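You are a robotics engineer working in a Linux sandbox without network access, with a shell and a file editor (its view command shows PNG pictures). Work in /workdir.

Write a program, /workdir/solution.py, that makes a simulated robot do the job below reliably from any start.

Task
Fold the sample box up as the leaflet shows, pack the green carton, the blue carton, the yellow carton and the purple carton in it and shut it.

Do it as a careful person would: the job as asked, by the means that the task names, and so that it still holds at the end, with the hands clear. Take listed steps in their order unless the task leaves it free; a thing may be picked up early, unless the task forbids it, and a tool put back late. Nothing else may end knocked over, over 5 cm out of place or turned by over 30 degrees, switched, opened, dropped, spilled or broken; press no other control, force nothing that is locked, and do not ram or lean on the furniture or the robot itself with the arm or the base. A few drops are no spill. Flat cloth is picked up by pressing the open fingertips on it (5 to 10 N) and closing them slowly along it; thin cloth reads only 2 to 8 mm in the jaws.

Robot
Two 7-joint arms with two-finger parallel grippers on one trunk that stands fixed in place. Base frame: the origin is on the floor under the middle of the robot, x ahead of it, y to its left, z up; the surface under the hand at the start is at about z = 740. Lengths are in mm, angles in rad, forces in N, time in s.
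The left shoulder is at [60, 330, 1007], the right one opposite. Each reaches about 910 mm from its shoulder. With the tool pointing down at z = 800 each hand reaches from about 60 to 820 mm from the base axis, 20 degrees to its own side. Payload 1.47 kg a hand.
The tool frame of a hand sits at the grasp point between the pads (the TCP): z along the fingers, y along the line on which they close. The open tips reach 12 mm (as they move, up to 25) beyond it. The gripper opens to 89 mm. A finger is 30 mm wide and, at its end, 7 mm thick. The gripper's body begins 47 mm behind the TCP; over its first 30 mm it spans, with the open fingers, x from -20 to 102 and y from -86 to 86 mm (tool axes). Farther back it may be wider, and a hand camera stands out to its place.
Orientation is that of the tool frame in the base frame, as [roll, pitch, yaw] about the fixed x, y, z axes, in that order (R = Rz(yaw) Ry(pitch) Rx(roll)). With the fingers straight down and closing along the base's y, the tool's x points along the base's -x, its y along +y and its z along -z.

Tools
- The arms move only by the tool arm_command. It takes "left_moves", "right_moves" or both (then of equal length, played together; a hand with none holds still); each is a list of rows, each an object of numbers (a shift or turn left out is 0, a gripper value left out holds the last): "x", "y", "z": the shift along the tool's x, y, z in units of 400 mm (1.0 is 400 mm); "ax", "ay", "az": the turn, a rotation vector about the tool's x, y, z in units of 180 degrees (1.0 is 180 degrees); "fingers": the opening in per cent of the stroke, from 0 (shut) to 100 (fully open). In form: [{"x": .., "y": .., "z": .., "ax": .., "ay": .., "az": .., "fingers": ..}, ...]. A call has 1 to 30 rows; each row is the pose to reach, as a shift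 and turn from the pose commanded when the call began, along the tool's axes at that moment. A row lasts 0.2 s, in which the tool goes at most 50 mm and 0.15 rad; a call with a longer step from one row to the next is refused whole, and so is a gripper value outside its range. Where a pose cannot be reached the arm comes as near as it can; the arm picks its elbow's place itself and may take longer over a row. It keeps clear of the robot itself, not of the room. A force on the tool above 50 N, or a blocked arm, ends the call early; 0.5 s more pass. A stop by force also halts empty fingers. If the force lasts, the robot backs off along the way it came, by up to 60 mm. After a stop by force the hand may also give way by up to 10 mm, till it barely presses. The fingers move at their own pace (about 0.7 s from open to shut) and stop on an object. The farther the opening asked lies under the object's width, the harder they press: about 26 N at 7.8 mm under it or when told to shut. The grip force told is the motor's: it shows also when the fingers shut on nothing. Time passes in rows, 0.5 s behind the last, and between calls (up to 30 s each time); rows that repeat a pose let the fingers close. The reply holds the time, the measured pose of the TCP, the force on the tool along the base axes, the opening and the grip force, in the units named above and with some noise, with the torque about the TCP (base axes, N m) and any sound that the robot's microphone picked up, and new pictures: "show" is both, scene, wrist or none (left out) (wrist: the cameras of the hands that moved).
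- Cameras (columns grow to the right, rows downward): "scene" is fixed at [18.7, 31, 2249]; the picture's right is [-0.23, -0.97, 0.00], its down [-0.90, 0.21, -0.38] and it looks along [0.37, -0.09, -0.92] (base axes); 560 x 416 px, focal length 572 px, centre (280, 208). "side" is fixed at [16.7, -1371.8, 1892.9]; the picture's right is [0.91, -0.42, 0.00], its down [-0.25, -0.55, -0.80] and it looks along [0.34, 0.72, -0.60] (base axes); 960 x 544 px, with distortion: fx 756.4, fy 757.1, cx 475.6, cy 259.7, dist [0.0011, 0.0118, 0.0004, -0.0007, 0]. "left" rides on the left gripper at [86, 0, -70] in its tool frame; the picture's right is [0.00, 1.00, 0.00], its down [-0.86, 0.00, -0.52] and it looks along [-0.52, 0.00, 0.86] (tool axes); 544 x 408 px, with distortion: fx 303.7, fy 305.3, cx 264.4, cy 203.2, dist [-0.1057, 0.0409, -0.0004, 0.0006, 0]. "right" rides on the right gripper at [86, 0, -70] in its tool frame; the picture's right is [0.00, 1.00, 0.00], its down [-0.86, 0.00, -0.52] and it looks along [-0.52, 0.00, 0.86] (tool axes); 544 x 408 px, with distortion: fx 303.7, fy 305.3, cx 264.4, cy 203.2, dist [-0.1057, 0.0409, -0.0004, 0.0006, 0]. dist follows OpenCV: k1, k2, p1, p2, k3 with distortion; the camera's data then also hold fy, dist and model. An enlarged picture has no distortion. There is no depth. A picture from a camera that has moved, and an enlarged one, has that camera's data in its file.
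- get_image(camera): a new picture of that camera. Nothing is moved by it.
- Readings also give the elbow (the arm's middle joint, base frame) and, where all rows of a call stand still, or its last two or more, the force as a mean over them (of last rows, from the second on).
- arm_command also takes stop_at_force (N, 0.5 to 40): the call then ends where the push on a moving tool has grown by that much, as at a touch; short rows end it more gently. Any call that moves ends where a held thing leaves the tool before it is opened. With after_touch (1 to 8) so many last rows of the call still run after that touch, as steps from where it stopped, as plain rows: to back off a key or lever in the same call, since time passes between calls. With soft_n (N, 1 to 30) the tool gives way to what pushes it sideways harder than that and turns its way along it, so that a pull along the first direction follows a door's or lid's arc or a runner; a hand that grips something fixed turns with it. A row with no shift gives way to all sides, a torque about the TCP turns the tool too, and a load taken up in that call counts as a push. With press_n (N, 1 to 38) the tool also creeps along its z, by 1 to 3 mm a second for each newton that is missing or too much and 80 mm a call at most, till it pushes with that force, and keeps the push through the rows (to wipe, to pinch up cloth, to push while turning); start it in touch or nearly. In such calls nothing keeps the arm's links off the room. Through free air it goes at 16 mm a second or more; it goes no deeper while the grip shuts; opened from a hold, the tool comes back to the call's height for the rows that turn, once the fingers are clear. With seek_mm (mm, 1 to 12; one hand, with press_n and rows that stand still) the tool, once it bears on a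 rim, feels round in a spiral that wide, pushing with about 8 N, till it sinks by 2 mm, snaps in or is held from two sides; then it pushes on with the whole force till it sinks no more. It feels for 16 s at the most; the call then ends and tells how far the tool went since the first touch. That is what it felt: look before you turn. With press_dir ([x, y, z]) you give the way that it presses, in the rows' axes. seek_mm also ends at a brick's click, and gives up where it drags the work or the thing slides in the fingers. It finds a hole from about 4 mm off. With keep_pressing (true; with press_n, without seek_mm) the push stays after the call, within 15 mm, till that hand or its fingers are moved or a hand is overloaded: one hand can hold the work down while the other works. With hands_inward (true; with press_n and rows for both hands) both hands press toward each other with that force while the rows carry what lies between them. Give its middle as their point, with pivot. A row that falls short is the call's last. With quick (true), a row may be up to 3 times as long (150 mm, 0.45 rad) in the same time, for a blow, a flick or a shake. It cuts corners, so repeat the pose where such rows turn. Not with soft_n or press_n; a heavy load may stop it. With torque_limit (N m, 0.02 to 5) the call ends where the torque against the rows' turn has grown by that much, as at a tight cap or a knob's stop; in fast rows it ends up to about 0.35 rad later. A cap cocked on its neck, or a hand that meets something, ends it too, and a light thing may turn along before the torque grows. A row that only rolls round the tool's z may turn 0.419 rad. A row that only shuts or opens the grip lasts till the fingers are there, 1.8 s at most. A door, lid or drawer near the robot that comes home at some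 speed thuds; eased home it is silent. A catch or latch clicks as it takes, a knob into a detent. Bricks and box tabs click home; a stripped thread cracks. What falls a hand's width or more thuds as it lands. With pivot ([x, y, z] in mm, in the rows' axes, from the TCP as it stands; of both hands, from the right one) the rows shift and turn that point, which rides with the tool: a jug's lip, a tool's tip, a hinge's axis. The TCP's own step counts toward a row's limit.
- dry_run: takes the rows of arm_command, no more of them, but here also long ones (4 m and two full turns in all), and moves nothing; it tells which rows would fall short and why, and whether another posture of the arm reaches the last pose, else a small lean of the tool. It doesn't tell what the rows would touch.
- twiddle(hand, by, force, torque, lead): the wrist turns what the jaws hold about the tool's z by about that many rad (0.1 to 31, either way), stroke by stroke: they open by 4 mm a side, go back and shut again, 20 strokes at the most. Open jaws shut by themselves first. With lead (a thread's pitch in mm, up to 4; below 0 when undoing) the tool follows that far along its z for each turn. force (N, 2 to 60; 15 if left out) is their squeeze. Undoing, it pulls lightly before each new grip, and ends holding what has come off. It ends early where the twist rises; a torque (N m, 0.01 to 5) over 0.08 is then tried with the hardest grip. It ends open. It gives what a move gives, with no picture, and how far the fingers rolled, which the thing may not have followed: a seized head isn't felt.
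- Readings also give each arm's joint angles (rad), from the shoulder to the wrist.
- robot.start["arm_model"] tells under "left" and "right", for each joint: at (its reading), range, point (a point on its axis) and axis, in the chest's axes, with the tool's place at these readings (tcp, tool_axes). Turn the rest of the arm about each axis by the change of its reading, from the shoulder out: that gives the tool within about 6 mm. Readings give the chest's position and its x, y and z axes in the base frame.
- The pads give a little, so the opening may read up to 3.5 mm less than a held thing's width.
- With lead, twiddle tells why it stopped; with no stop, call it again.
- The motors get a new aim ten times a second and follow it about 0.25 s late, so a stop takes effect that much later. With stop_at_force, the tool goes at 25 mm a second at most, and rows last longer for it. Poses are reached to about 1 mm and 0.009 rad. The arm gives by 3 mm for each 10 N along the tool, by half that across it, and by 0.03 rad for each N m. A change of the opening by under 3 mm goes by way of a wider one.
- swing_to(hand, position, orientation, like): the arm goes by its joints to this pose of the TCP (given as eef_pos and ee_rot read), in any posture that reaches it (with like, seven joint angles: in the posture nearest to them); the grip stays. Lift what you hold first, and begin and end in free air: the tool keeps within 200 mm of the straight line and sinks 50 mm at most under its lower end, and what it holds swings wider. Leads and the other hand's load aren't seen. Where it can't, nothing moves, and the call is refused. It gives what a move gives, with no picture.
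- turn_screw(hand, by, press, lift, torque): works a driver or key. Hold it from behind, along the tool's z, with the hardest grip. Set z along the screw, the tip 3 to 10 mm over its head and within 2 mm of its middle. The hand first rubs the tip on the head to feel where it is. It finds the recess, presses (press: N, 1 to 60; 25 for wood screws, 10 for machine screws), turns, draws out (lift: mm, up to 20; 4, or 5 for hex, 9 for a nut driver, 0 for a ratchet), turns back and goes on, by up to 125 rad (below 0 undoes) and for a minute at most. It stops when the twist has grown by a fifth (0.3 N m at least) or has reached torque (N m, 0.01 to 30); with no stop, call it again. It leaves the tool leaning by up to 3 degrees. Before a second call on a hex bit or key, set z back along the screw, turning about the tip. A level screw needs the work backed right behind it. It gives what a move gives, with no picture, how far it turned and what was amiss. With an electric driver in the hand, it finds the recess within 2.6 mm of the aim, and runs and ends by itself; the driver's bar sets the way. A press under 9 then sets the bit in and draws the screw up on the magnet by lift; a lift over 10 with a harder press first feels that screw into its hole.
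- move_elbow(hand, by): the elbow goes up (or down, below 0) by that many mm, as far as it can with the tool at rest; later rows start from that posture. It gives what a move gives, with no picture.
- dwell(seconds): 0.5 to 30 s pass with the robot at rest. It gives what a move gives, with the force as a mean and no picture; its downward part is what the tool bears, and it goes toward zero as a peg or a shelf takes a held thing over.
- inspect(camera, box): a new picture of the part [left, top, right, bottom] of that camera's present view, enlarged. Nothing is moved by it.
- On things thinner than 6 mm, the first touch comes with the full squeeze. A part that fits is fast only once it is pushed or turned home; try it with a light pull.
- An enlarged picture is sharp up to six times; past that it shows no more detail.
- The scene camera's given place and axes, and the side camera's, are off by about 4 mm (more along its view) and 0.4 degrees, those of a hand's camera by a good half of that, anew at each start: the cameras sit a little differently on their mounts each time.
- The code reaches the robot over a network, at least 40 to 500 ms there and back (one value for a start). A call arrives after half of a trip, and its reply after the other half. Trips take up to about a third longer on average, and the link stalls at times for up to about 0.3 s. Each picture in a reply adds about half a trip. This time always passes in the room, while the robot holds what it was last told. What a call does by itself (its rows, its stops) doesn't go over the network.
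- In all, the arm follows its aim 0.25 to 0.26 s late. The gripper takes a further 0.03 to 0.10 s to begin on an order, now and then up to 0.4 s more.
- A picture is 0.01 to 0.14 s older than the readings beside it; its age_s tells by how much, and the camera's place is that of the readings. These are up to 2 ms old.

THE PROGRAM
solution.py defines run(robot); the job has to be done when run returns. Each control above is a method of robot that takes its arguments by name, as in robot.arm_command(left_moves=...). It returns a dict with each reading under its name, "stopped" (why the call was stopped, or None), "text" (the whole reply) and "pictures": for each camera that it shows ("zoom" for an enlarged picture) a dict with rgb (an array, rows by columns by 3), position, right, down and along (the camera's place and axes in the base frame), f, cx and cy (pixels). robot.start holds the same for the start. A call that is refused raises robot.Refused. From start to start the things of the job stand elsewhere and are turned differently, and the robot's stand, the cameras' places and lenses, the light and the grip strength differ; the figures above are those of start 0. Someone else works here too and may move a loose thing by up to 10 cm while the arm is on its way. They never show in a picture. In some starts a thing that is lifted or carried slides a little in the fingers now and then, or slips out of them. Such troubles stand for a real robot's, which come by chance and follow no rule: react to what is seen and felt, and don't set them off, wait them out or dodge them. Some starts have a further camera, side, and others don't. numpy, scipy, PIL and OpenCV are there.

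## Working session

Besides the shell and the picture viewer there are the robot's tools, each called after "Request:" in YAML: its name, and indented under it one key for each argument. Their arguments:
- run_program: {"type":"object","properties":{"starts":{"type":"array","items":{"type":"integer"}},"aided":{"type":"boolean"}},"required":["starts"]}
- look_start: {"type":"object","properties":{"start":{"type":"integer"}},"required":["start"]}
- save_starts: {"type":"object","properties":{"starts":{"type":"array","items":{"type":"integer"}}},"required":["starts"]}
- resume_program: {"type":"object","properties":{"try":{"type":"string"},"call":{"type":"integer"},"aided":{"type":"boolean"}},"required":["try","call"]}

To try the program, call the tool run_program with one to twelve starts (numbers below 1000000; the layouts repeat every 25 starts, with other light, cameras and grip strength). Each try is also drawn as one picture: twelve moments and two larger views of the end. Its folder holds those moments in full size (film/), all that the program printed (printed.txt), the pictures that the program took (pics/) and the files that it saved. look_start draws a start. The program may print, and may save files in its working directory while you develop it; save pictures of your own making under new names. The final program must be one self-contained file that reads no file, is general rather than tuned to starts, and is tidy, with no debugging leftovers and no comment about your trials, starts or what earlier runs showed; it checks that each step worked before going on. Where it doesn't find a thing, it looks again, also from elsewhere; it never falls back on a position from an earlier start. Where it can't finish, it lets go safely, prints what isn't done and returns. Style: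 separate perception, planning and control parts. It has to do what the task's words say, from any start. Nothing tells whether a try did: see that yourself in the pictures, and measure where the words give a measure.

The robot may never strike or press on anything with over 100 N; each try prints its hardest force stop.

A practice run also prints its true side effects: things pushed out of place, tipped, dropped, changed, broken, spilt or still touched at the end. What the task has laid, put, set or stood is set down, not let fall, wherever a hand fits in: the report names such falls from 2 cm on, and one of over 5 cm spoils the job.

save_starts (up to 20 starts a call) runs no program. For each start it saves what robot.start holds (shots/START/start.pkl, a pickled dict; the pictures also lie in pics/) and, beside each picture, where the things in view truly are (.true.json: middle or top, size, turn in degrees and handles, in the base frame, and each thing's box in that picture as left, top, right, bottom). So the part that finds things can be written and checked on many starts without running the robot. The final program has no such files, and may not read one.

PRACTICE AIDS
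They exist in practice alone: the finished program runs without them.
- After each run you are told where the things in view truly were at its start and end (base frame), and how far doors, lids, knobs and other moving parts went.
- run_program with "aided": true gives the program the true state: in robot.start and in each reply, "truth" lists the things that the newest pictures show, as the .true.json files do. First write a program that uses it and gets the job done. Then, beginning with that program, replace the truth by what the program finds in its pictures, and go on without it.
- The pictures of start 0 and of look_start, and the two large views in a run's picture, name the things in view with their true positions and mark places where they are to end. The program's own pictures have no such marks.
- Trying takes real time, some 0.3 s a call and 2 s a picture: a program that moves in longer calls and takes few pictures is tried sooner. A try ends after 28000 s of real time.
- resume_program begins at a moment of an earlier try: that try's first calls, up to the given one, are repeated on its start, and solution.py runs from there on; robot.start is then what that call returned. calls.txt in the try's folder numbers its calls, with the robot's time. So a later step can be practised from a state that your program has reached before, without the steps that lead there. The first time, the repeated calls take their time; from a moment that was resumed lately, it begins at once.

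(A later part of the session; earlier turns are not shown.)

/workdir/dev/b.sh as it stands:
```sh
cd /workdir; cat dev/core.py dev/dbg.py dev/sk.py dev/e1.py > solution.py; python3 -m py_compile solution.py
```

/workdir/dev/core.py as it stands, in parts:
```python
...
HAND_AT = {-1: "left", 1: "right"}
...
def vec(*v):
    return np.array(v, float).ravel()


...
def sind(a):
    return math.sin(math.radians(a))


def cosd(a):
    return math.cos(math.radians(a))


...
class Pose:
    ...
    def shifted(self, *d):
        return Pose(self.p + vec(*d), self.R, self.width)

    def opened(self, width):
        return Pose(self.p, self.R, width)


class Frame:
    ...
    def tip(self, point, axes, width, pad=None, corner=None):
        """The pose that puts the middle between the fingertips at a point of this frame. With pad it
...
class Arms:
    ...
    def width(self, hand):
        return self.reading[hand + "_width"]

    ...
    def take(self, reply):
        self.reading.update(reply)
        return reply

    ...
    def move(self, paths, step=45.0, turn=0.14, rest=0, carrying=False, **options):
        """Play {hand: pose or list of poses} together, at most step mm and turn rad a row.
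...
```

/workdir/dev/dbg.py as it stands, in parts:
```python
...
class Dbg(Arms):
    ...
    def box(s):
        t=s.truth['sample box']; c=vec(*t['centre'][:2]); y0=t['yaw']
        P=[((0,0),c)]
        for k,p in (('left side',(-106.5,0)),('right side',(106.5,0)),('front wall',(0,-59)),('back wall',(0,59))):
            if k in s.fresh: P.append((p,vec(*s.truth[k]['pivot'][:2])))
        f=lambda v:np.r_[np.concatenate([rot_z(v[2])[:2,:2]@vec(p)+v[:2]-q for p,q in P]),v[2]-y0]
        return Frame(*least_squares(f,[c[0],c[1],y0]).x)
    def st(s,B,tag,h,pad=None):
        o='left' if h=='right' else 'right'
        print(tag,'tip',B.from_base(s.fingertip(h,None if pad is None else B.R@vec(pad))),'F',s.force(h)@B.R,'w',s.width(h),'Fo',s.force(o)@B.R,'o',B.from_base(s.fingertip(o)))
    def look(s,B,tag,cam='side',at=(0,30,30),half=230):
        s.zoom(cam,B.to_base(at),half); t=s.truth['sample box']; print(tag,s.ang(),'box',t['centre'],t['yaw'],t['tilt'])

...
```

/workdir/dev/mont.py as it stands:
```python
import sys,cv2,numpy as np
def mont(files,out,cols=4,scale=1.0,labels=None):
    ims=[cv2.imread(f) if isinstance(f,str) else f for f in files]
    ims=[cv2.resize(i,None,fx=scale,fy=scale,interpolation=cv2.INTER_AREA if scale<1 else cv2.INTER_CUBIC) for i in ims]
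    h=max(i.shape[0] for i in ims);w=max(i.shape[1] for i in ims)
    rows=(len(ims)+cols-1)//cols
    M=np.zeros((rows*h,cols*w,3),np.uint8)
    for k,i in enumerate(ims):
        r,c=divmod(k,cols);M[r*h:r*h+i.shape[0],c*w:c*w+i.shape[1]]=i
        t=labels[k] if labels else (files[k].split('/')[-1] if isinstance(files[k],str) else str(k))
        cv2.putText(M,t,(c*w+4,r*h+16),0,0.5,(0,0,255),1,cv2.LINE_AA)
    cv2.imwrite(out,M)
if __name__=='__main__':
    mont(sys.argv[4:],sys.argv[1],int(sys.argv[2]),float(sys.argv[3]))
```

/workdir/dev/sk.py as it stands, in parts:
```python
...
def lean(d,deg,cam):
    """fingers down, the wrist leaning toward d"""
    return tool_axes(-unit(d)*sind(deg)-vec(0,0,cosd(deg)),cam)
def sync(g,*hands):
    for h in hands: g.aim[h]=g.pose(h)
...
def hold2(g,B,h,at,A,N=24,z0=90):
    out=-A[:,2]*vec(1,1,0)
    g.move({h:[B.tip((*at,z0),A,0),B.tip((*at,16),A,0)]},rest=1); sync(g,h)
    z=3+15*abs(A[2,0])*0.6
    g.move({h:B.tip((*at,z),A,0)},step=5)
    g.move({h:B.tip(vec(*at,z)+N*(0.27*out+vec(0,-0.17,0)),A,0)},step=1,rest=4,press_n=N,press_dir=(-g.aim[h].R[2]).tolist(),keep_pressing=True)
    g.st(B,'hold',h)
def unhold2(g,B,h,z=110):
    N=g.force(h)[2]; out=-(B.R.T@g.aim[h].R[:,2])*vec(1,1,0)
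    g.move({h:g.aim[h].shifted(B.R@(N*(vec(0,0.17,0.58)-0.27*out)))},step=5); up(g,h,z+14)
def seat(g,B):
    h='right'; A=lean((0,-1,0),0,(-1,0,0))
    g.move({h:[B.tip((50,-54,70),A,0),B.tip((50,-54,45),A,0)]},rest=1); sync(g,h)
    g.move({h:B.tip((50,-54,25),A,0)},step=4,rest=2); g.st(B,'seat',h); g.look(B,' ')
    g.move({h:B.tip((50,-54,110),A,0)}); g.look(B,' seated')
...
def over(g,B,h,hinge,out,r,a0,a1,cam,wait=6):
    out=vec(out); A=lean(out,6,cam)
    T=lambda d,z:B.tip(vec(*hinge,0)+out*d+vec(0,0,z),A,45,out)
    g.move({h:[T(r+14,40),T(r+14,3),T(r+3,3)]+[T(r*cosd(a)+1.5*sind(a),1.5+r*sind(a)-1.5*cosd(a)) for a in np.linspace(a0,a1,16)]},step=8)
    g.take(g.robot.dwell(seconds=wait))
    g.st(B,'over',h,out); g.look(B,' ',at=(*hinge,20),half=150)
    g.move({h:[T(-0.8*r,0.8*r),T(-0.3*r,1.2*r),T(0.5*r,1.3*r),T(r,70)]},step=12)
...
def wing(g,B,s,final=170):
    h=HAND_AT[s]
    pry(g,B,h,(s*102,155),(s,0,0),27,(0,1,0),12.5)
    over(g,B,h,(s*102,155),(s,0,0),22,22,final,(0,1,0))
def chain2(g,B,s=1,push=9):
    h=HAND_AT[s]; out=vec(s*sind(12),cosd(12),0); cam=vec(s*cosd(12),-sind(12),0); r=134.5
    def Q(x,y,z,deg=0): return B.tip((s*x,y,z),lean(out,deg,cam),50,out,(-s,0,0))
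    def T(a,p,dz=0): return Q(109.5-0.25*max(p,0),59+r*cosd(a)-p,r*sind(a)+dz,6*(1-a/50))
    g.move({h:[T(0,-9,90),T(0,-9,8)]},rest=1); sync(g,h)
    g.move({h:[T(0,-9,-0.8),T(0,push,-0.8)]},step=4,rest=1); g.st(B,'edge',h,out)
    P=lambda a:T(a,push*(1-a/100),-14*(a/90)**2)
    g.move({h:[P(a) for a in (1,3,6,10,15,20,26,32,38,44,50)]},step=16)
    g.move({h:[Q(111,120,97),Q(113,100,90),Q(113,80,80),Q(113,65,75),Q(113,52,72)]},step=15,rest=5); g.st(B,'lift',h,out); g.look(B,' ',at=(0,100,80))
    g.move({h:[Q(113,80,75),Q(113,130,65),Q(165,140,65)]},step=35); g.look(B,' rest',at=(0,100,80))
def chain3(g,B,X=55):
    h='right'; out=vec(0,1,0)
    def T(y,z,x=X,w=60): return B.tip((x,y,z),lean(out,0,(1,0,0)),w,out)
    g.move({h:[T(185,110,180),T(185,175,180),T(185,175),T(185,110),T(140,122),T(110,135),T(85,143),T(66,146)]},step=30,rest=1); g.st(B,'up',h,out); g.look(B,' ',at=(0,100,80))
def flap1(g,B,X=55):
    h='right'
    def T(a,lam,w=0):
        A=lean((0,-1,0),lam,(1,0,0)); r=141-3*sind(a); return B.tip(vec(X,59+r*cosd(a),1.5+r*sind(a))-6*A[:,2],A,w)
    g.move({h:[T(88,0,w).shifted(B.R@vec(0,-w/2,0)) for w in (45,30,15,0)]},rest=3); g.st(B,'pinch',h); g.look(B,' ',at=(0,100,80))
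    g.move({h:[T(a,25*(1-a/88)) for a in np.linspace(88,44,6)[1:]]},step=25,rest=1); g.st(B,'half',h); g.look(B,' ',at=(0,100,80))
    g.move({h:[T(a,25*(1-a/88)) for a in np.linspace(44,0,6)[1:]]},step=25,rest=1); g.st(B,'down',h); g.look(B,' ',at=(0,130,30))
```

Request:
resume_program:
  try: "023_start0"
  call: 97
  aided: true

```text
start 0: the program ran to its end; ended at 266 s after 43 calls; force stops 0; side effects: sb box lid is still touched; picture: runs/026_start0/film.png
truly, at the start (base frame, mm): sample box middle [542.0, 40.0, 742.0], turned 166.0 degrees; green carton middle [721.0, 269.0, 750.0], turned -174.0 degrees; sample box inside top [541.0, 38.0, 743.0], turned 166.0 degrees; blue carton middle [690.0, 185.0, 750.0], turned -108.0 degrees; yellow carton middle [402.0, -325.0, 750.0], turned 160.0 degrees; purple carton middle [534.0, -446.0, 750.0], turned 95.0 degrees; sample box lid flap middle [490.0, -169.0, 742.0], turned to -0.0 degrees (shut 90.0, open 0.0); sample box right lid wing middle [394.0, -78.0, 742.0], turned to 0.0 degrees (shut 90.0, open 0.0); sample box lid middle [506.0, -104.0, 742.0], turned to 0.0 degrees (shut 90.0, open 0.0); sample box back wall middle [523.0, -35.0, 742.0], turned to -0.0 degrees (shut 90.0, open 0.0); sample box right back ear middle [403.0, -4.0, 742.0], turned to 0.0 degrees (shut 90.0, open 0.0); sample box left lid wing middle [616.0, -134.0, 742.0], turned to 0.0 degrees (shut 90.0, open 0.0); sample box left back ear middle [643.0, -64.0, 742.0], turned to 0.0 degrees (shut 90.0, open 0.0); sample box right side middle [421.0, 70.0, 742.0], turned to -0.0 degrees (shut 90.0, open 0.0); sample box left side middle [662.0, 10.0, 742.0], turned to -0.0 degrees (shut 90.0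, open 0.0); sample box front wall middle [560.0, 114.0, 742.0], turned to -0.0 degrees (shut 90.0, open 0.0)
truly, at the end (base frame, mm): sample box middle [453.0, -23.0, 760.0], turned -90.0 degrees; green carton middle [721.0, 269.0, 750.0], turned -174.0 degrees; sample box inside top [455.0, -23.0, 761.0], turned -90.0 degrees; blue carton middle [690.0, 185.0, 750.0], turned -108.0 degrees; yellow carton middle [402.0, -325.0, 750.0], turned 160.0 degrees; purple carton middle [534.0, -446.0, 750.0], turned 95.0 degrees; sample box lid middle [599.0, -24.0, 741.0], turned to 7.6 degrees (shut 90.0, open 0.0); sample box left lid wing middle [602.0, 91.0, 742.0], turned to 0.6 degrees (shut 90.0, open 0.0); sample box back wall middle [528.0, -23.0, 744.0], turned to 5.9 degrees (shut 90.0, open 0.0); sample box left back ear middle [510.0, 63.0, 764.0], turned to 93.4 degrees (shut 90.0, open 0.0); sample box lid flap middle [666.0, -24.0, 741.0], turned to 0.2 degrees (shut 90.0, open 0.0); sample box right lid wing middle [600.0, -139.0, 742.0], turned to 1.4 degrees (shut 90.0, open 0.0); sample box left side middle [457.0, 84.0, 777.0], turned to 90.3 degrees (shut 90.0, open 0.0); sample box right back ear middle [509.0, -110.0, 764.0], turned to 93.1 degrees (shut 90.0, open 0.0); sample box inner wall middle [406.0, -22.0, 789.0], turned to 87.2 degrees (shut 90.0, open 0.0); sample box wall top middle [406.0, -22.0, 807.0], turned to 91.7 degrees (shut 90.0, open 0.0)
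truly, parts that move: sample box lid flap turns from 90 (shut) to 0 (open) degrees: -0 at the start, -0 to 0.2 on the way, 0.2 at the end; sample box right lid wing turns from 90 (shut) to 0 (open) degrees: 0 at the start, 0 to 8.5 on the way, 1.4 at the end; sample box lid turns from 90 (shut) to 0 (open) degrees: 0 at the start, -0.1 to 102.7 on the way, 7.6 at the end; sample box back wall turns from 90 (shut) to 0 (open) degrees: -0 at the start, -0 to 38 on the way, 5.9 at the end; sample box right back ear turns from 90 (shut) to 0 (open) degrees: 0 at the start, 0 to 93.2 on the way, 93.1 at the end; sample box left lid wing turns from 90 (shut) to 0 (open) degrees: 0 at the start, 0 to 0.6 on the way, 0.6 at the end; sample box left back ear turns from 90 (shut) to 0 (open) degrees: 0 at the start, 0 to 93.5 on the way, 93.4 at the end; sample box right side turns from 90 (shut) to 0 (open) degrees: -0 at the start, -0 to 90.3 on the way, 90.3 at the end
rbe=93 lid=-0 llw=-0 box [450.0, -21.0, 741.0] -89.0 0
 seated lbe=94 ls=90 bw=0 wt=92 rfe=89 iw=87 fw=89 rs=90 rbe=93 lid=-0 box [450.0, -21.0, 741.0] -89.0 0
hold tip [-29.9 -20.5   5.6] F [-4.2 -4.5 32.2] w 0.4 Fo [ 0.8 -0.9  0.1] o [149.   -0.4 110.1]
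held lbe=94 ls=90 bw=0 wt=92 rfe=89 iw=87 fw=89 rs=90 rbe=93 lid=-0 box [451.0, -21.0, 741.0] -89.0 0
edge tip [126.4 186.4   1.4] F [4.5 8.5 0. ] w 51.9 Fo [-5.5 -5.2 33. ] o [-29.7 -22.4   5.3]
lift tip [127.3  49.2  73.3] F [-0.2  0.9  2.8] w 50.5 Fo [-4.1 -4.8 31.6] o [-29.4 -22.3   5.3]
  lbe=93 ls=90 bw=18 wt=92 iw=87 fw=89 rs=90 rbe=93 lid=103 rlw=8 box [450.0, -23.0, 741.0] -90.0 0
 rest lbe=93 ls=90 bw=12 wt=92 iw=87 fw=89 rs=90 rbe=93 lid=53 rlw=2 box [450.0, -23.0, 741.0] -90.0 0
up tip [ 54.   66.  146.2] F [0.9 1.  0.4] w 60.6 Fo [-3.5 -4.  31.9] o [-30.1 -21.1   5.5]
  lbe=93 ls=90 bw=21 wt=92 iw=87 fw=89 lid=80 llw=-0 rlw=2 lf=-0 box [450.0, -23.0, 741.0] -90.0 0
pinch tip [ 54.3  63.5 144.5] F [-0.5 -0.5 -0.2] w 0.0 Fo [-3.  -4.6 32.3] o [-30.1 -21.    5.5]
  lbe=93 ls=90 bw=11 wt=92 iw=87 fw=89 rs=90 lid=53 rlw=2 lf=-0 box [450.0, -23.0, 741.0] -90.0 0
half tip [ 55.3 156.9 102.9] F [ 0.3 -1.3  0.3] w 0.0 Fo [-3.1 -3.7 31.7] o [-30.  -20.9   5.5]
  lbe=93 ls=90 bw=9 wt=92 iw=87 fw=89 rs=90 lid=45 rlw=2 lf=-0 box [450.0, -23.0, 741.0] -90.0 0
down tip [ 55.2 197.7   6.5] F [-0.6  1.2  0.5] w 0.0 Fo [-3.1 -3.9 29.9] o [-29.9 -20.8   5.5]
  lbe=93 ls=90 bw=0 wt=92 rfe=89 iw=87 fw=89 lid=0 rlw=2 lf=-0 box [450.0, -23.0, 741.0] -90.0 0
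   ! left hand out of reach, approached as far as the arm can: row 2 (row 2: the arm would meet the other arm; short by 32.0 mm and 0.0 rad)
free lbe=93 ls=90 bw=6 wt=92 rfe=89 iw=87 fw=89 lid=6 rlw=2 lf=-0 box [451.0, -23.0, 755.0] -90.0 11
   ! left hand out of reach, approached as far as the arm can: row 1 (row 1: the arm would meet the other arm; short by 39.0 mm and 0.0 rad)
hold tip [-45.4 145.    5.2] F [ -3.8 -10.   34.6] w 0.4 Fo [-0.2  0.4  0.7] o [ 55.  197.2   6.6]
held lbe=93 ls=90 bw=6 iw=87 rs=90 rbe=93 lid=8 llw=1 rlw=1 lf=0 box [452.0, -23.0, 760.0] -90.0 13
flap lbe=93 ls=90 bw=6 iw=87 rs=90 rbe=93 lid=8 llw=1 rlw=1 lf=0 box [452.0, -23.0, 760.0] -90.0 13
over tip [ 55.2 181.5   2.7] F [ 0.4 -0.2  4.9] w 45.1 Fo [-4.2 -8.5 34. ] o [-45.2 145.3   5.2]
  lbe=93 ls=90 bw=6 iw=87 rs=90 rbe=93 lid=8 llw=1 rlw=1 lf=0 box [453.0, -23.0, 760.0] -90.0 13
flap lbe=93 ls=90 bw=6 wt=92 iw=87 rbe=93 lid=8 llw=1 rlw=1 lf=0 box [453.0, -23.0, 760.0] -90.0 13
```

```bash
cd /workdir
python3 - <<'E'
s=open('dev/sk.py').read()
s=s[:s.index('def chain2')]
s+='''def chain2(g,B,s=1,push=9):
    h=HAND_AT[s]; out=vec(s*sind(12),cosd(12),0); cam=vec(s*cosd(12),-sind(12),0); r=134.5
    def Q(x,y,z,deg=0): return B.tip((s*x,y,z),lean(out,deg,cam),50,out,(-s,0,0))
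    def T(a,p,dz=0): return Q(109.5-0.25*max(p,0),59+r*cosd(a)-p,r*sind(a)+dz,6*max(0,1-a/50))
    g.move({h:[T(0,-9,90),T(0,-9,8)]},rest=1); sync(g,h)
    g.move({h:[T(0,-9,-1.5),T(0,push,-1.5)]},step=4,rest=1); g.st(B,'edge',h,out)
    P=lambda a:T(a,push*(1-a/100),-14*(a/90)**2)
    g.move({h:[P(a) for a in (1,3,6,10,15,20,26,32,38,44,50,58,66,74,82,90,95)]},step=20,rest=5); g.st(B,'lift',h,out); g.look(B,' ',at=(0,100,80))
    g.move({h:[Q(110,90,118),Q(110,130,105),Q(112,155,90),Q(175,160,90)]},step=35); g.look(B,' rest',at=(0,100,80))
def backwall(g,B,h,y0,X=55,deg=20,z0=18):
    def T(y,z,x=X): return B.tip((x,y,z),lean((0,1,0),deg,(0,1,0)),0,corner=(0,-1,0))
    g.move({h:[T(y0,100,190),T(y0,z0,190)]},rest=1); sync(g,h)
    g.move({h:[T(y0,z0),T(120,z0),T(95,z0)]},step=20,rest=1); g.st(B,'behind',h); g.look(B,' ',at=(0,100,80))
    g.move({h:[T(57+31*cosd(b),3+29*sind(b)) for b in (40,50,60,70,80,90)]},step=8,rest=10); g.st(B,'wall',h); g.look(B,' ',at=(0,100,80))
    g.move({h:[T(85,22),T(y0-30,22),T(y0-30,22,190),T(y0-30,100,190)]},step=35); g.look(B,' rest',at=(0,100,80))
def chain3(g,B,X=62):
    h='right'; out=vec(0,1,0)
    def T(y,z,x=X,w=70): return B.tip((x,y,z),lean(out,0,(1,0,0)),w,out)
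    g.move({h:[T(165,190,180),T(165,190),T(165,130),T(120,135),T(80,139)]},step=30,rest=1); g.st(B,'up',h,out); g.look(B,' ',at=(0,100,80))
def flap1(g,B,X=62):
    h='right'
    def T(a,lam,w=0):
        A=lean((0,-1,0),lam,(1,0,0)); r=141-3*sind(a); return B.tip(vec(X,59+r*cosd(a),1.5+r*sind(a))-6*A[:,2],A,w)
    g.move({h:[T(82,0,w).shifted(B.R@vec(0,-w/2,0)) for w in (52,35,18,0)]},rest=3); g.st(B,'pinch',h); g.look(B,' ',at=(0,100,80))
    g.move({h:[T(a,25*(1-a/82)) for a in np.linspace(82,41,6)[1:]]},step=25,rest=1); g.st(B,'half',h); g.look(B,' ',at=(0,100,80))
    g.move({h:[T(a,25*(1-a/82)) for a in np.linspace(41,0,6)[1:]]},step=25,rest=1); g.st(B,'down',h); g.look(B,' ',at=(0,130,30))
'''
open('dev/sk.py','w').write(s)
E
cat > dev/e1.py <<'E'

def run(robot):
    g=Dbg(robot); B=g.box()
    seat(g,B)
    g.move({'right':B.tip((150,0,110),lean((1,0,0),0,(0,1,0)),50)})
    unhold2(g,B,'left'); AL=lean((-1,0,0),12,(-1,0,0))
    hold2(g,B,'left',(-30,-22),AL,32); g.look(B,'held'); B=g.box()
    chain2(g,B); B=g.box(); backwall(g,B,'right',175); chain3(g,B); flap1(g,B)
    unhold2(g,B,'left',90); g.look(B,'free',at=(0,100,30))
    hold2(g,B,'left',(-55,145),AL,34,80); g.look(B,'held',at=(0,100,30))
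    p=g.aim['right']; g.move({'right':[p.opened(20),p.opened(20),p.opened(20).shifted(0,0,50)]},step=15); g.look(B,'flap',at=(0,100,30))
    over(g,B,'right',(55,202.1),(0,1,0),22,40,190,(1,0,0)); g.look(B,'flap',at=(0,100,30))
E
sh dev/b.sh
```

```text
(no output)
```

Request:
resume_program:
  try: "023_start0"
  call: 97
  aided: true

```text
start 0: the program ran to its end; ended at 310 s after 53 calls; force stops 0; side effects: sb box is still touched; picture: runs/027_start0/film.png
truly, at the start (base frame, mm): sample box middle [542.0, 40.0, 742.0], turned 166.0 degrees; green carton middle [721.0, 269.0, 750.0], turned -174.0 degrees; sample box inside top [541.0, 38.0, 743.0], turned 166.0 degrees; blue carton middle [690.0, 185.0, 750.0], turned -108.0 degrees; yellow carton middle [402.0, -325.0, 750.0], turned 160.0 degrees; purple carton middle [534.0, -446.0, 750.0], turned 95.0 degrees; sample box lid flap middle [490.0, -169.0, 742.0], turned to -0.0 degrees (shut 90.0, open 0.0); sample box right lid wing middle [394.0, -78.0, 742.0], turned to 0.0 degrees (shut 90.0, open 0.0); sample box lid middle [506.0, -104.0, 742.0], turned to 0.0 degrees (shut 90.0, open 0.0); sample box back wall middle [523.0, -35.0, 742.0], turned to -0.0 degrees (shut 90.0, open 0.0); sample box right back ear middle [403.0, -4.0, 742.0], turned to 0.0 degrees (shut 90.0, open 0.0); sample box left lid wing middle [616.0, -134.0, 742.0], turned to 0.0 degrees (shut 90.0, open 0.0); sample box left back ear middle [643.0, -64.0, 742.0], turned to 0.0 degrees (shut 90.0, open 0.0); sample box right side middle [421.0, 70.0, 742.0], turned to -0.0 degrees (shut 90.0, open 0.0); sample box left side middle [662.0, 10.0, 742.0], turned to -0.0 degrees (shut 90.0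, open 0.0); sample box front wall middle [560.0, 114.0, 742.0], turned to -0.0 degrees (shut 90.0, open 0.0)
truly, at the end (base frame, mm): sample box middle [596.0, -9.0, 741.0], turned -105.0 degrees; green carton middle [721.0, 269.0, 750.0], turned -174.0 degrees; sample box inside top [598.0, -10.0, 743.0], turned -105.0 degrees; blue carton middle [690.0, 185.0, 750.0], turned -108.0 degrees; yellow carton middle [402.0, -325.0, 750.0], turned 160.0 degrees; purple carton middle [534.0, -446.0, 750.0], turned 95.0 degrees; sample box inner wall middle [546.0, 4.0, 759.0], turned to 87.5 degrees (shut 90.0, open 0.0); sample box wall top middle [542.0, 5.0, 776.0], turned to 91.4 degrees (shut 90.0, open 0.0); sample box front wall middle [539.0, 6.0, 759.0], turned to 89.1 degrees (shut 90.0, open 0.0); sample box left side middle [623.0, 94.0, 759.0], turned to 90.3 degrees (shut 90.0, open 0.0); sample box left back ear middle [671.0, 60.0, 759.0], turned to 93.3 degrees (shut 90.0, open 0.0); sample box right back ear middle [627.0, -106.0, 759.0], turned to 93.3 degrees (shut 90.0, open 0.0); sample box back wall middle [670.0, -28.0, 746.0], turned to 16.0 degrees (shut 90.0, open 0.0); sample box lid middle [733.0, -45.0, 775.0], turned to 10.6 degrees (shut 90.0, open 0.0); sample box right lid wing middle [706.0, -156.0, 776.0], turned to 1.2 degrees (shut 90.0, open 0.0); sample box right side middle [569.0, -112.0, 759.0], turned to 90.2 degrees (shut 90.0, open 0.0)
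truly, parts that move: sample box lid flap turns from 90 (shut) to 0 (open) degrees: -0 at the start, -0 to 1.9 on the way, 1.9 at the end; sample box right lid wing turns from 90 (shut) to 0 (open) degrees: 0 at the start, 0 to 2.1 on the way, 1.2 at the end; sample box lid turns from 90 (shut) to 0 (open) degrees: 0 at the start, -9.8 to 65.9 on the way, 10.6 at the end; sample box back wall turns from 90 (shut) to 0 (open) degrees: -0 at the start, -0 to 87 on the way, 16 at the end; sample box right back ear turns from 90 (shut) to 0 (open) degrees: 0 at the start, 0 to 100.6 on the way, 93.3 at the end; sample box left lid wing turns from 90 (shut) to 0 (open) degrees: 0 at the start, 0 to 0 on the way, -0 at the end; sample box left back ear turns from 90 (shut) to 0 (open) degrees: 0 at the start, 0 to 93.5 on the way, 93.3 at the end; sample box right side turns from 90 (shut) to 0 (open) degrees: -0 at the start, -0 to 90.3 on the way, 90.2 at the end
   2.1] w 50.2 Fo [-3.3 -5.4 31.3] o [-29.5 -22.8   5.4]
  lbe=93 ls=90 bw=43 wt=92 iw=87 fw=89 rs=90 lid=66 rlw=2 lf=-0 box [450.0, -22.0, 741.0] -90.0 0
 rest lbe=93 ls=90 bw=19 wt=92 iw=87 fw=89 rs=90 rbe=93 lid=31 rlw=1 box [450.0, -22.0, 741.0] -90.0 0
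behind tip [ 55.3 109.1  14.2] F [-1.   0.6  1.5] w 0.1 Fo [-2.8 -4.1 31.3] o [-29.9 -21.8   5.3]
  lbe=93 ls=90 bw=31 wt=92 iw=87 fw=89 rbe=93 lid=44 rlw=1 lf=0 box [450.0, -23.0, 741.0] -90.0 0
wall tip [56.3 75.3 31.2] F [0.6 6.9 4. ] w 0.1 Fo [-1.9 -3.6 31.1] o [-29.6 -22.1   5.2]
  lbe=93 ls=90 bw=87 wt=92 iw=87 fw=89 rs=90 rbe=93 lid=-10 rlw=1 box [449.0, -23.0, 741.0] -91.0 0
 rest lbe=93 ls=90 bw=42 wt=92 iw=87 fw=89 rs=90 rbe=93 lid=9 rlw=1 box [455.0, -25.0, 741.0] -90.0 0
up tip [ 62.6  79.9 140. ] F [-0.2 -0.1 -0.3] w 69.8 Fo [ 0.7  2.  31.4] o [-27.7 -17.2   5.5]
  lbe=93 ls=90 bw=42 wt=92 iw=87 fw=89 rbe=93 lid=9 rlw=1 lf=2 box [455.0, -25.0, 741.0] -90.0 0
pinch tip [ 62.4  78.4 144.7] F [ 0.6  0.1 -0.5] w 0.0 Fo [ 0.   2.2 30.2] o [-27.7 -17.3   5.5]
  lbe=93 ls=90 bw=42 wt=92 iw=87 fw=89 rs=90 lid=9 rlw=1 lf=2 box [455.0, -25.0, 741.0] -90.0 0
half tip [ 62.5 161.7  98.9] F [-0.2 -0.5  0. ] w 0.0 Fo [ 0.   2.8 31.8] o [-27.7 -17.3   5.5]
  lbe=93 ls=90 bw=38 wt=92 iw=87 fw=89 rs=90 lid=7 rlw=1 lf=2 box [455.0, -25.0, 741.0] -90.0 0
down tip [ 62.8 197.9   6.8] F [-0.6  0.3  0.6] w 0.0 Fo [-0.2  0.9 30.8] o [-27.8 -17.3   5.5]
  lbe=93 ls=90 bw=5 wt=92 rfe=89 iw=87 fw=89 lid=-6 rlw=1 lf=2 box [455.0, -25.0, 741.0] -90.0 0
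free lbe=93 ls=90 bw=15 wt=92 iw=87 fw=89 rbe=93 lid=-0 rlw=1 lf=2 box [455.0, -22.0, 755.0] -90.0 14
   ! left hand out of reach, approached as far as the arm can: row 1 (row 1: the arm would meet the other arm; short by 42.0 mm and 0.0 rad)
   ! left hand out of reach, approached as far as the arm can: row 1 (row 1: the arm would meet the other arm; short by 5.0 mm and 0.0 rad)
hold tip [-47.3 140.3   5.6] F [  1.  -14.2  35. ] w 0.4 Fo [-0.8  0.6  1. ] o [ 62.2 197.3   7.9]
held lbe=93 ls=90 bw=16 wt=91 iw=88 fw=89 rs=90 rbe=101 lid=10 rlw=1 box [593.0, -10.0, 741.0] -105.0 0
flap lbe=93 ls=90 bw=16 wt=91 iw=88 fw=89 rs=90 rbe=93 lid=10 rlw=1 box [594.0, -10.0, 741.0] -105.0 0
over tip [ 54.1 181.6   3.2] F [0.6 0.8 4.8] w 45.5 Fo [ 2.4 -8.5 31.2] o [-48.1 143.5   5.2]
  lbe=93 ls=90 bw=16 wt=91 rfe=89 iw=88 fw=89 rs=90 rbe=95 rlw=1 box [596.0, -9.0, 741.0] -105.0 0
flap lbe=93 ls=90 bw=16 wt=91 iw=88 fw=89 rs=90 rbe=93 lid=11 rlw=1 box [596.0, -9.0, 741.0] -105.0 0
```

```bash
cd /workdir; ls runs/027_start0/pics | grep png | tr '\n' ' '; python3 dev/mont.py dev/m1.png 3 0.55 $(ls runs/027_start0/pics/*zoom.png | sed -n '4,12p')
```

```text
128_zoom.png 131_side.png 132_zoom.png 134_zoom.png 142_zoom.png 147_zoom.png 149_zoom.png 153_zoom.png 155_zoom.png 157_zoom.png 160_zoom.png 162_zoom.png 164_zoom.png 166_zoom.png 169_zoom.png 180_zoom.png 183_zoom.png 186_zoom.png 189_zoom.png 
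```

View /workdir/dev/m1.png

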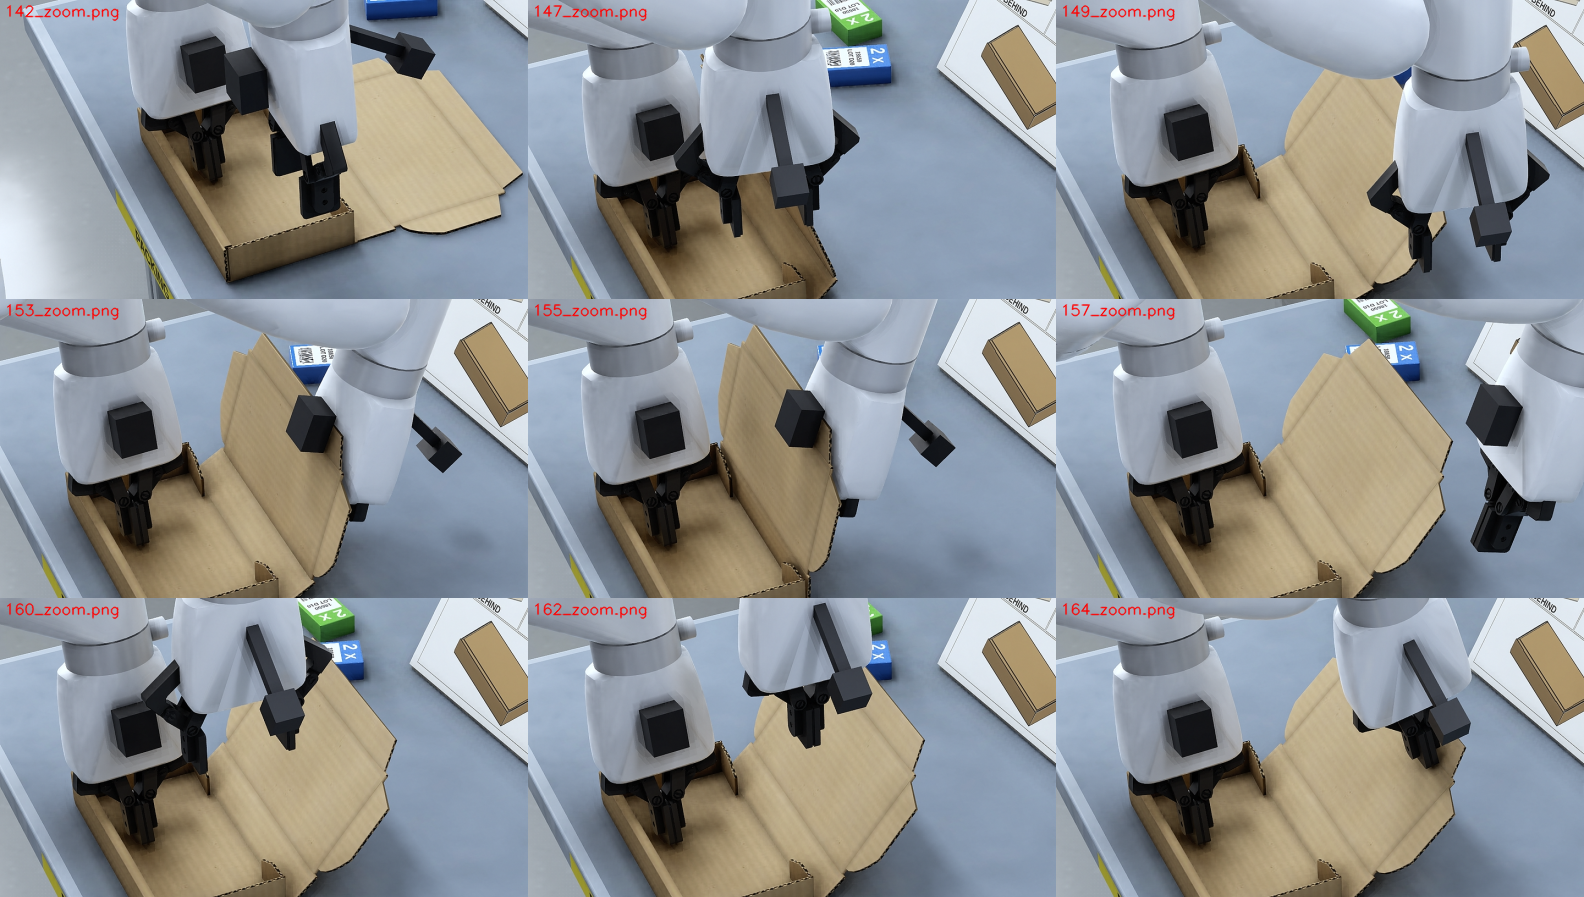

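```bash
cd /workdir
python3 - <<'E'
s=open('dev/sk.py').read()
s=s[:s.index('def backwall')]
s+='''def backwall(g,B,s,y0=150,deg=50):
    h=HAND_AT[s]
    def T(y,z,x=86): return B.tip((s*x,y,z),lean((s,0,0),deg,(0,1,0)),0,corner=(0,-1,0))
    g.move({h:[T(y0,90,175),T(y0,14,150)]},rest=1); sync(g,h)
    g.move({h:[T(y0,14),T(100,14)]},step=20,rest=1); g.st(B,'behind',h); g.look(B,' ',at=(0,100,80))
    g.move({h:[T(58+30*cosd(b),3+14*sind(b)) for b in (45,60,75,90)]},step=8,rest=10); g.st(B,'wall',h); g.look(B,' ',at=(0,100,80))
    g.move({h:[T(120,17),T(125,22,150),T(125,120,190)]},step=35); g.look(B,' rest',at=(0,100,80))
def flap1(g,B,X=70):
    h='right'
    def T(a,lam,w=0):
        A=lean((0,-1,0),lam,(1,0,0)); r=141-3*sind(a); return B.tip(vec(X,59+r*cosd(a),1.5+r*sind(a))-6*A[:,2],A,w)
    p=T(68,0,80)
    g.move({h:[p.shifted(B.R@vec(100,0,70)),p.shifted(0,0,70),p]},rest=1); g.look(B,' ',at=(0,100,80))
    g.move({h:[T(68,0,w) for w in (60,40,20,0)]},rest=3); g.st(B,'pinch',h); g.look(B,' ',at=(0,100,80))
    g.move({h:[T(a,0) for a in np.linspace(68,34,4)[1:]]},step=25,rest=1); g.st(B,'half',h); g.look(B,' ',at=(0,100,80))
    g.move({h:[T(a,0) for a in np.linspace(34,0,4)[1:]]},step=25,rest=1); g.st(B,'down',h); g.look(B,' ',at=(0,130,30))
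def flap2(g,B,X=70):
    h='right'; out=vec(0,1,0)
    T=lambda a,w=45,r=22,deg=6,x=35:B.tip((x,202.1+r*cosd(a)+1.5*sind(a),1.5+r*sind(a)-1.5*cosd(a)),lean(out,deg,(1,0,0)),w,out)
    g.move({h:[T(90,15,8,0,X),T(90,30,14,0,X),T(90,45,18,0,X),T(90,45,18,6)]},step=15)
    g.move({h:[T(a) for a in np.linspace(100,195,10)]},step=8)
    g.take(g.robot.dwell(seconds=6))
    g.st(B,'over',h,out); g.look(B,' ',at=(0,200,20),half=150)
    g.move({h:[T(135,r=25),T(100,r=28),T(70,r=32),T(80,r=70)]},step=12); g.look(B,' rest',at=(0,200,20),half=150)
'''
open('dev/sk.py','w').write(s)
E
cat > dev/e1.py <<'E'

def run(robot):
    g=Dbg(robot); B=g.box()
    seat(g,B)
    g.move({'right':B.tip((150,0,110),lean((1,0,0),0,(0,1,0)),50)})
    unhold2(g,B,'left'); AL=lean((-1,0,0),12,(-1,0,0))
    hold2(g,B,'left',(-30,-22),AL,32); g.look(B,'held'); B=g.box()
    chain2(g,B); B=g.box(); backwall(g,B,1); flap1(g,B)
    unhold2(g,B,'left',110); g.look(B,'free',at=(0,100,30))
    hold2(g,B,'left',(-55,135),AL,34,110); g.look(B,'held',at=(0,100,30))
    flap2(g,B)
    wing(g,B,1,165); g.look(B,'wing',at=(0,100,30))
E
sh dev/b.sh
```

```text
(no output)
```

Request:
resume_program:
  try: "023_start0"
  call: 97
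  aided: true

```text
start 0: the program ran to its end; ended at 296 s after 56 calls; force stops 0; side effects: sb box lid is still touched; picture: runs/028_start0/film.png
truly, at the start (base frame, mm): sample box middle [542.0, 40.0, 742.0], turned 166.0 degrees; green carton middle [721.0, 269.0, 750.0], turned -174.0 degrees; sample box inside top [541.0, 38.0, 743.0], turned 166.0 degrees; blue carton middle [690.0, 185.0, 750.0], turned -108.0 degrees; yellow carton middle [402.0, -325.0, 750.0], turned 160.0 degrees; purple carton middle [534.0, -446.0, 750.0], turned 95.0 degrees; sample box lid flap middle [490.0, -169.0, 742.0], turned to -0.0 degrees (shut 90.0, open 0.0); sample box right lid wing middle [394.0, -78.0, 742.0], turned to 0.0 degrees (shut 90.0, open 0.0); sample box lid middle [506.0, -104.0, 742.0], turned to 0.0 degrees (shut 90.0, open 0.0); sample box back wall middle [523.0, -35.0, 742.0], turned to -0.0 degrees (shut 90.0, open 0.0); sample box right back ear middle [403.0, -4.0, 742.0], turned to 0.0 degrees (shut 90.0, open 0.0); sample box left lid wing middle [616.0, -134.0, 742.0], turned to 0.0 degrees (shut 90.0, open 0.0); sample box left back ear middle [643.0, -64.0, 742.0], turned to 0.0 degrees (shut 90.0, open 0.0); sample box right side middle [421.0, 70.0, 742.0], turned to -0.0 degrees (shut 90.0, open 0.0); sample box left side middle [662.0, 10.0, 742.0], turned to -0.0 degrees (shut 90.0, open 0.0); sample box front wall middle [560.0, 114.0, 742.0], turned to -0.0 degrees (shut 90.0, open 0.0)
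truly, at the end (base frame, mm): sample box middle [450.0, -20.0, 763.0], turned -92.0 degrees; green carton middle [721.0, 269.0, 750.0], turned -174.0 degrees; sample box inside top [452.0, -20.0, 764.0], turned -92.0 degrees; blue carton middle [690.0, 185.0, 750.0], turned -108.0 degrees; yellow carton middle [402.0, -325.0, 750.0], turned 160.0 degrees; purple carton middle [534.0, -446.0, 750.0], turned 95.0 degrees; sample box left lid wing middle [602.0, 89.0, 742.0], turned to 0.8 degrees (shut 90.0, open 0.0); sample box lid middle [596.0, -26.0, 741.0], turned to 8.9 degrees (shut 90.0, open 0.0); sample box left back ear middle [511.0, 64.0, 765.0], turned to 93.3 degrees (shut 90.0, open 0.0); sample box right lid wing middle [594.0, -127.0, 754.0], turned to 94.5 degrees (shut 90.0, open 0.0); sample box back wall middle [524.0, -23.0, 744.0], turned to 7.2 degrees (shut 90.0, open 0.0); sample box lid flap middle [663.0, -28.0, 741.0], turned to 0.3 degrees (shut 90.0, open 0.0); sample box right back ear middle [504.0, -109.0, 765.0], turned to 93.0 degrees (shut 90.0, open 0.0); sample box left side middle [459.0, 86.0, 780.0], turned to 90.3 degrees (shut 90.0, open 0.0); sample box right side middle [451.0, -127.0, 780.0], turned to 90.2 degrees (shut 90.0, open 0.0); sample box inner wall middle [405.0, -18.0, 795.0], turned to 87.5 degrees (shut 90.0, open 0.0)
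truly, parts that move: sample box lid flap turns from 90 (shut) to 0 (open) degrees: -0 at the start, -0 to 0.3 on the way, 0.3 at the end; sample box right lid wing turns from 90 (shut) to 0 (open) degrees: 0 at the start, 0 to 162.8 on the way, 94.5 at the end; sample box lid turns from 90 (shut) to 0 (open) degrees: 0 at the start, -0.1 to 84.2 on the way, 8.9 at the end; sample box back wall turns from 90 (shut) to 0 (open) degrees: -0 at the start, -0 to 43.1 on the way, 7.2 at the end; sample box right back ear turns from 90 (shut) to 0 (open) degrees: 0 at the start, 0 to 93.2 on the way, 93 at the end; sample box left lid wing turns from 90 (shut) to 0 (open) degrees: 0 at the start, 0 to 0.8 on the way, 0.8 at the end; sample box left back ear turns from 90 (shut) to 0 (open) degrees: 0 at the start, 0 to 93.5 on the way, 93.3 at the end; sample box right side turns from 90 (shut) to 0 (open) degrees: -0 at the start, -0 to 90.3 on the way, 90.2 at the end
3.2 -5.1 32.9] o [-29.2 -22.1   5.3]
  lbe=93 ls=90 bw=43 wt=92 iw=87 fw=89 rs=90 lid=65 rlw=2 lf=-0 box [450.0, -22.0, 741.0] -90.0 0
 rest lbe=93 ls=90 bw=19 wt=92 iw=87 fw=89 rs=90 rbe=93 lid=31 rlw=1 box [450.0, -22.0, 741.0] -90.0 0
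behind tip [ 91.5 122.   23.5] F [ 5.4  4.4 13.6] w 0.0 Fo [-3.4 -3.3 31.2] o [-29.5 -20.9   5.5]
  lbe=93 ls=90 bw=0 wt=91 iw=87 fw=89 rs=90 rbe=93 lid=78 rlw=14 box [451.0, -22.0, 741.0] -90.0 0
wall tip [101.8  88.7  26.2] F [16.5 16.2  5.7] w 0.0 Fo [-10.1 -14.1  32.6] o [-33.1 -27.5   5.2]
  lbe=93 ls=90 bw=3 wt=91 iw=87 fw=89 rs=90 rbe=93 lid=84 rlw=2 box [438.0, -21.0, 741.0] -97.0 0
 rest lbe=93 ls=90 bw=12 wt=91 iw=87 fw=89 rs=90 rbe=93 lid=44 rlw=-0 box [445.0, -18.0, 741.0] -92.0 0
  lbe=93 ls=90 bw=12 wt=91 iw=87 fw=89 rbe=93 lid=44 rlw=-0 lf=-0 box [446.0, -18.0, 741.0] -92.0 0
pinch tip [ 70.1 112.2 136. ] F [-0.5 -0.9 -0.1] w 0.0 Fo [-7.2 -4.6 30.4] o [-32.4 -21.9   5.2]
  lbe=93 ls=90 bw=12 wt=91 iw=87 fw=89 rbe=93 lid=44 rlw=-0 lf=-0 box [446.0, -19.0, 741.0] -92.0 0
half tip [ 69.6 174.8  85.5] F [ 0.2 -0.2  0.2] w 0.0 Fo [-7.4 -5.2 32.7] o [-32.  -21.6   5.4]
  lbe=93 ls=90 bw=7 wt=91 iw=87 fw=89 rbe=93 lid=32 rlw=-0 lf=-0 box [446.0, -19.0, 741.0] -93.0 0
down tip [ 70.2 201.3   7.7] F [-0.3  0.1 -0.5] w 0.0 Fo [-7.5 -4.8 32.8] o [-31.8 -21.5   5.4]
  lbe=93 ls=90 bw=0 wt=91 rfe=89 iw=87 fw=89 lid=2 rlw=-0 lf=-0 box [446.0, -19.0, 741.0] -93.0 0
free lbe=93 ls=90 bw=7 wt=91 rfe=89 iw=87 fw=89 lid=8 rlw=-0 lf=-0 box [448.0, -19.0, 758.0] -92.0 13
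hold tip [-55.  135.9   5.4] F [-4.3 -7.4 33.4] w 0.4 Fo [ 0.5  0.4 -0.4] o [ 70.3 201.5   7.9]
held lbe=93 ls=90 bw=7 wt=91 iw=88 rbe=93 lid=9 llw=1 rlw=0 lf=0 box [449.0, -20.0, 763.0] -92.0 16
over tip [ 35.6 184.1   2.2] F [1.  1.2 6.4] w 45.3 Fo [-4.5 -6.1 32.7] o [-54.9 136.    5.4]
  lbe=93 ls=90 bw=7 iw=88 rs=90 rbe=93 lid=9 llw=1 rlw=0 lf=0 box [449.0, -20.0, 763.0] -93.0 16
 rest lbe=93 ls=90 bw=7 wt=91 iw=88 rbe=93 lid=9 llw=1 rlw=0 lf=0 box [449.0, -20.0, 763.0] -93.0 16
edge tip [132.7 155.5   0.6] F [15.2 -1.5  1.1] w 48.3 Fo [-4.4 -5.8 32.6] o [-54.9 136.3   5.4]
lift tip [112.4 157.2  26.8] F [ 7.1 -2.5 10.7] w 46.7 Fo [-5.1 -6.  31.9] o [-55.1 136.4   5.4]
over tip [ 80.6 155.3  10.4] F [0.8 1.9 3.7] w 45.2 Fo [-4.6 -5.8 32.4] o [-54.9 136.8   5.4]
  lbe=93 ls=90 bw=7 iw=88 rs=90 rbe=93 lid=9 llw=1 rlw=163 lf=0 box [450.0, -20.0, 763.0] -92.0 16
wing lbe=93 ls=90 bw=7 iw=88 rs=90 rbe=93 lid=9 llw=1 rlw=94 lf=0 box [450.0, -20.0, 763.0] -92.0 16
```

```bash
cd /workdir
python3 - <<'E'
s=open('dev/sk.py').read()
a=s.index('def chain2'); b=s.index('def flap2')
s=s[:a]+'''def chain2(g,B,s=1,push=9,X=70):
    h=HAND_AT[s]; r=134.5
    def Q(x,y,z,deg=0,yaw=12,w=50):
        out=vec(s*sind(yaw),cosd(yaw),0); cam=vec(s*cosd(yaw),-sind(yaw),0)
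        return B.tip((s*x,y,z),lean(out,deg,cam),w,out,(-s,0,0))
    def T(a,p,dz=0): return Q(109.5-0.25*max(p,0),59+r*cosd(a)-p,r*sind(a)+dz,6*max(0,1-a/50),12-17*max(0,a-50)/40)
    g.move({h:[T(0,-9,90),T(0,-9,8)]},rest=1); sync(g,h)
    g.move({h:[T(0,-9,-1.5),T(0,push,-1.5)]},step=4,rest=1); g.st(B,'edge',h,(0,1,0))
    P=lambda a:T(a,push*(1-a/100),-22*(a/90)**2)
    g.move({h:[P(a) for a in (1,3,6,10,15,20,26,32,38,44,50,58,66,74,82,90)]},step=20); g.st(B,'lift',h,(0,1,0)); g.look(B,' ',at=(0,100,80))
    g.move({h:[Q(X-15,58,114,0,-5),Q(X-15,52,139,0,0)]},step=15,rest=2); g.st(B,'slid',h,(0,1,0)); g.look(B,' ',at=(0,100,80))
    g.move({h:[Q(X-15,52,139,0,0,w) for w in (35,20,8,0)]},rest=3); g.st(B,'pinch',h); g.look(B,' ',at=(0,100,80))
    def F(a):
        r=141-9*sind(a); return Q(X-15,59+r*cosd(a),7.5+r*sind(a),0,0,0)
    g.move({h:[F(a) for a in np.linspace(93,45,5)[1:]]},step=30,rest=1); g.st(B,'half',h); g.look(B,' ',at=(0,100,80))
    g.move({h:[F(a) for a in np.linspace(45,0,5)[1:]]},step=30,rest=1); g.st(B,'down',h); g.look(B,' ',at=(0,130,30))
'''+s[b:]
open('dev/sk.py','w').write(s)
E
cat > dev/e1.py <<'E'

def run(robot):
    g=Dbg(robot); B=g.box()
    seat(g,B)
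    g.move({'right':B.tip((150,0,110),lean((1,0,0),0,(0,1,0)),50)})
    unhold2(g,B,'left'); AL=lean((-1,0,0),12,(-1,0,0))
    hold2(g,B,'left',(-30,-22),AL,32); g.look(B,'held'); B=g.box()
    chain2(g,B)
    if g.width('right')<0.5: return
    unhold2(g,B,'left',110); g.look(B,'free',at=(0,100,30))
    hold2(g,B,'left',(-55,135),AL,34,110); g.look(B,'held',at=(0,100,30))
    flap2(g,B)
    wing(g,B,1,165); g.look(B,'wing',at=(0,100,30))
E
sh dev/b.sh
```

```text
(no output)
```

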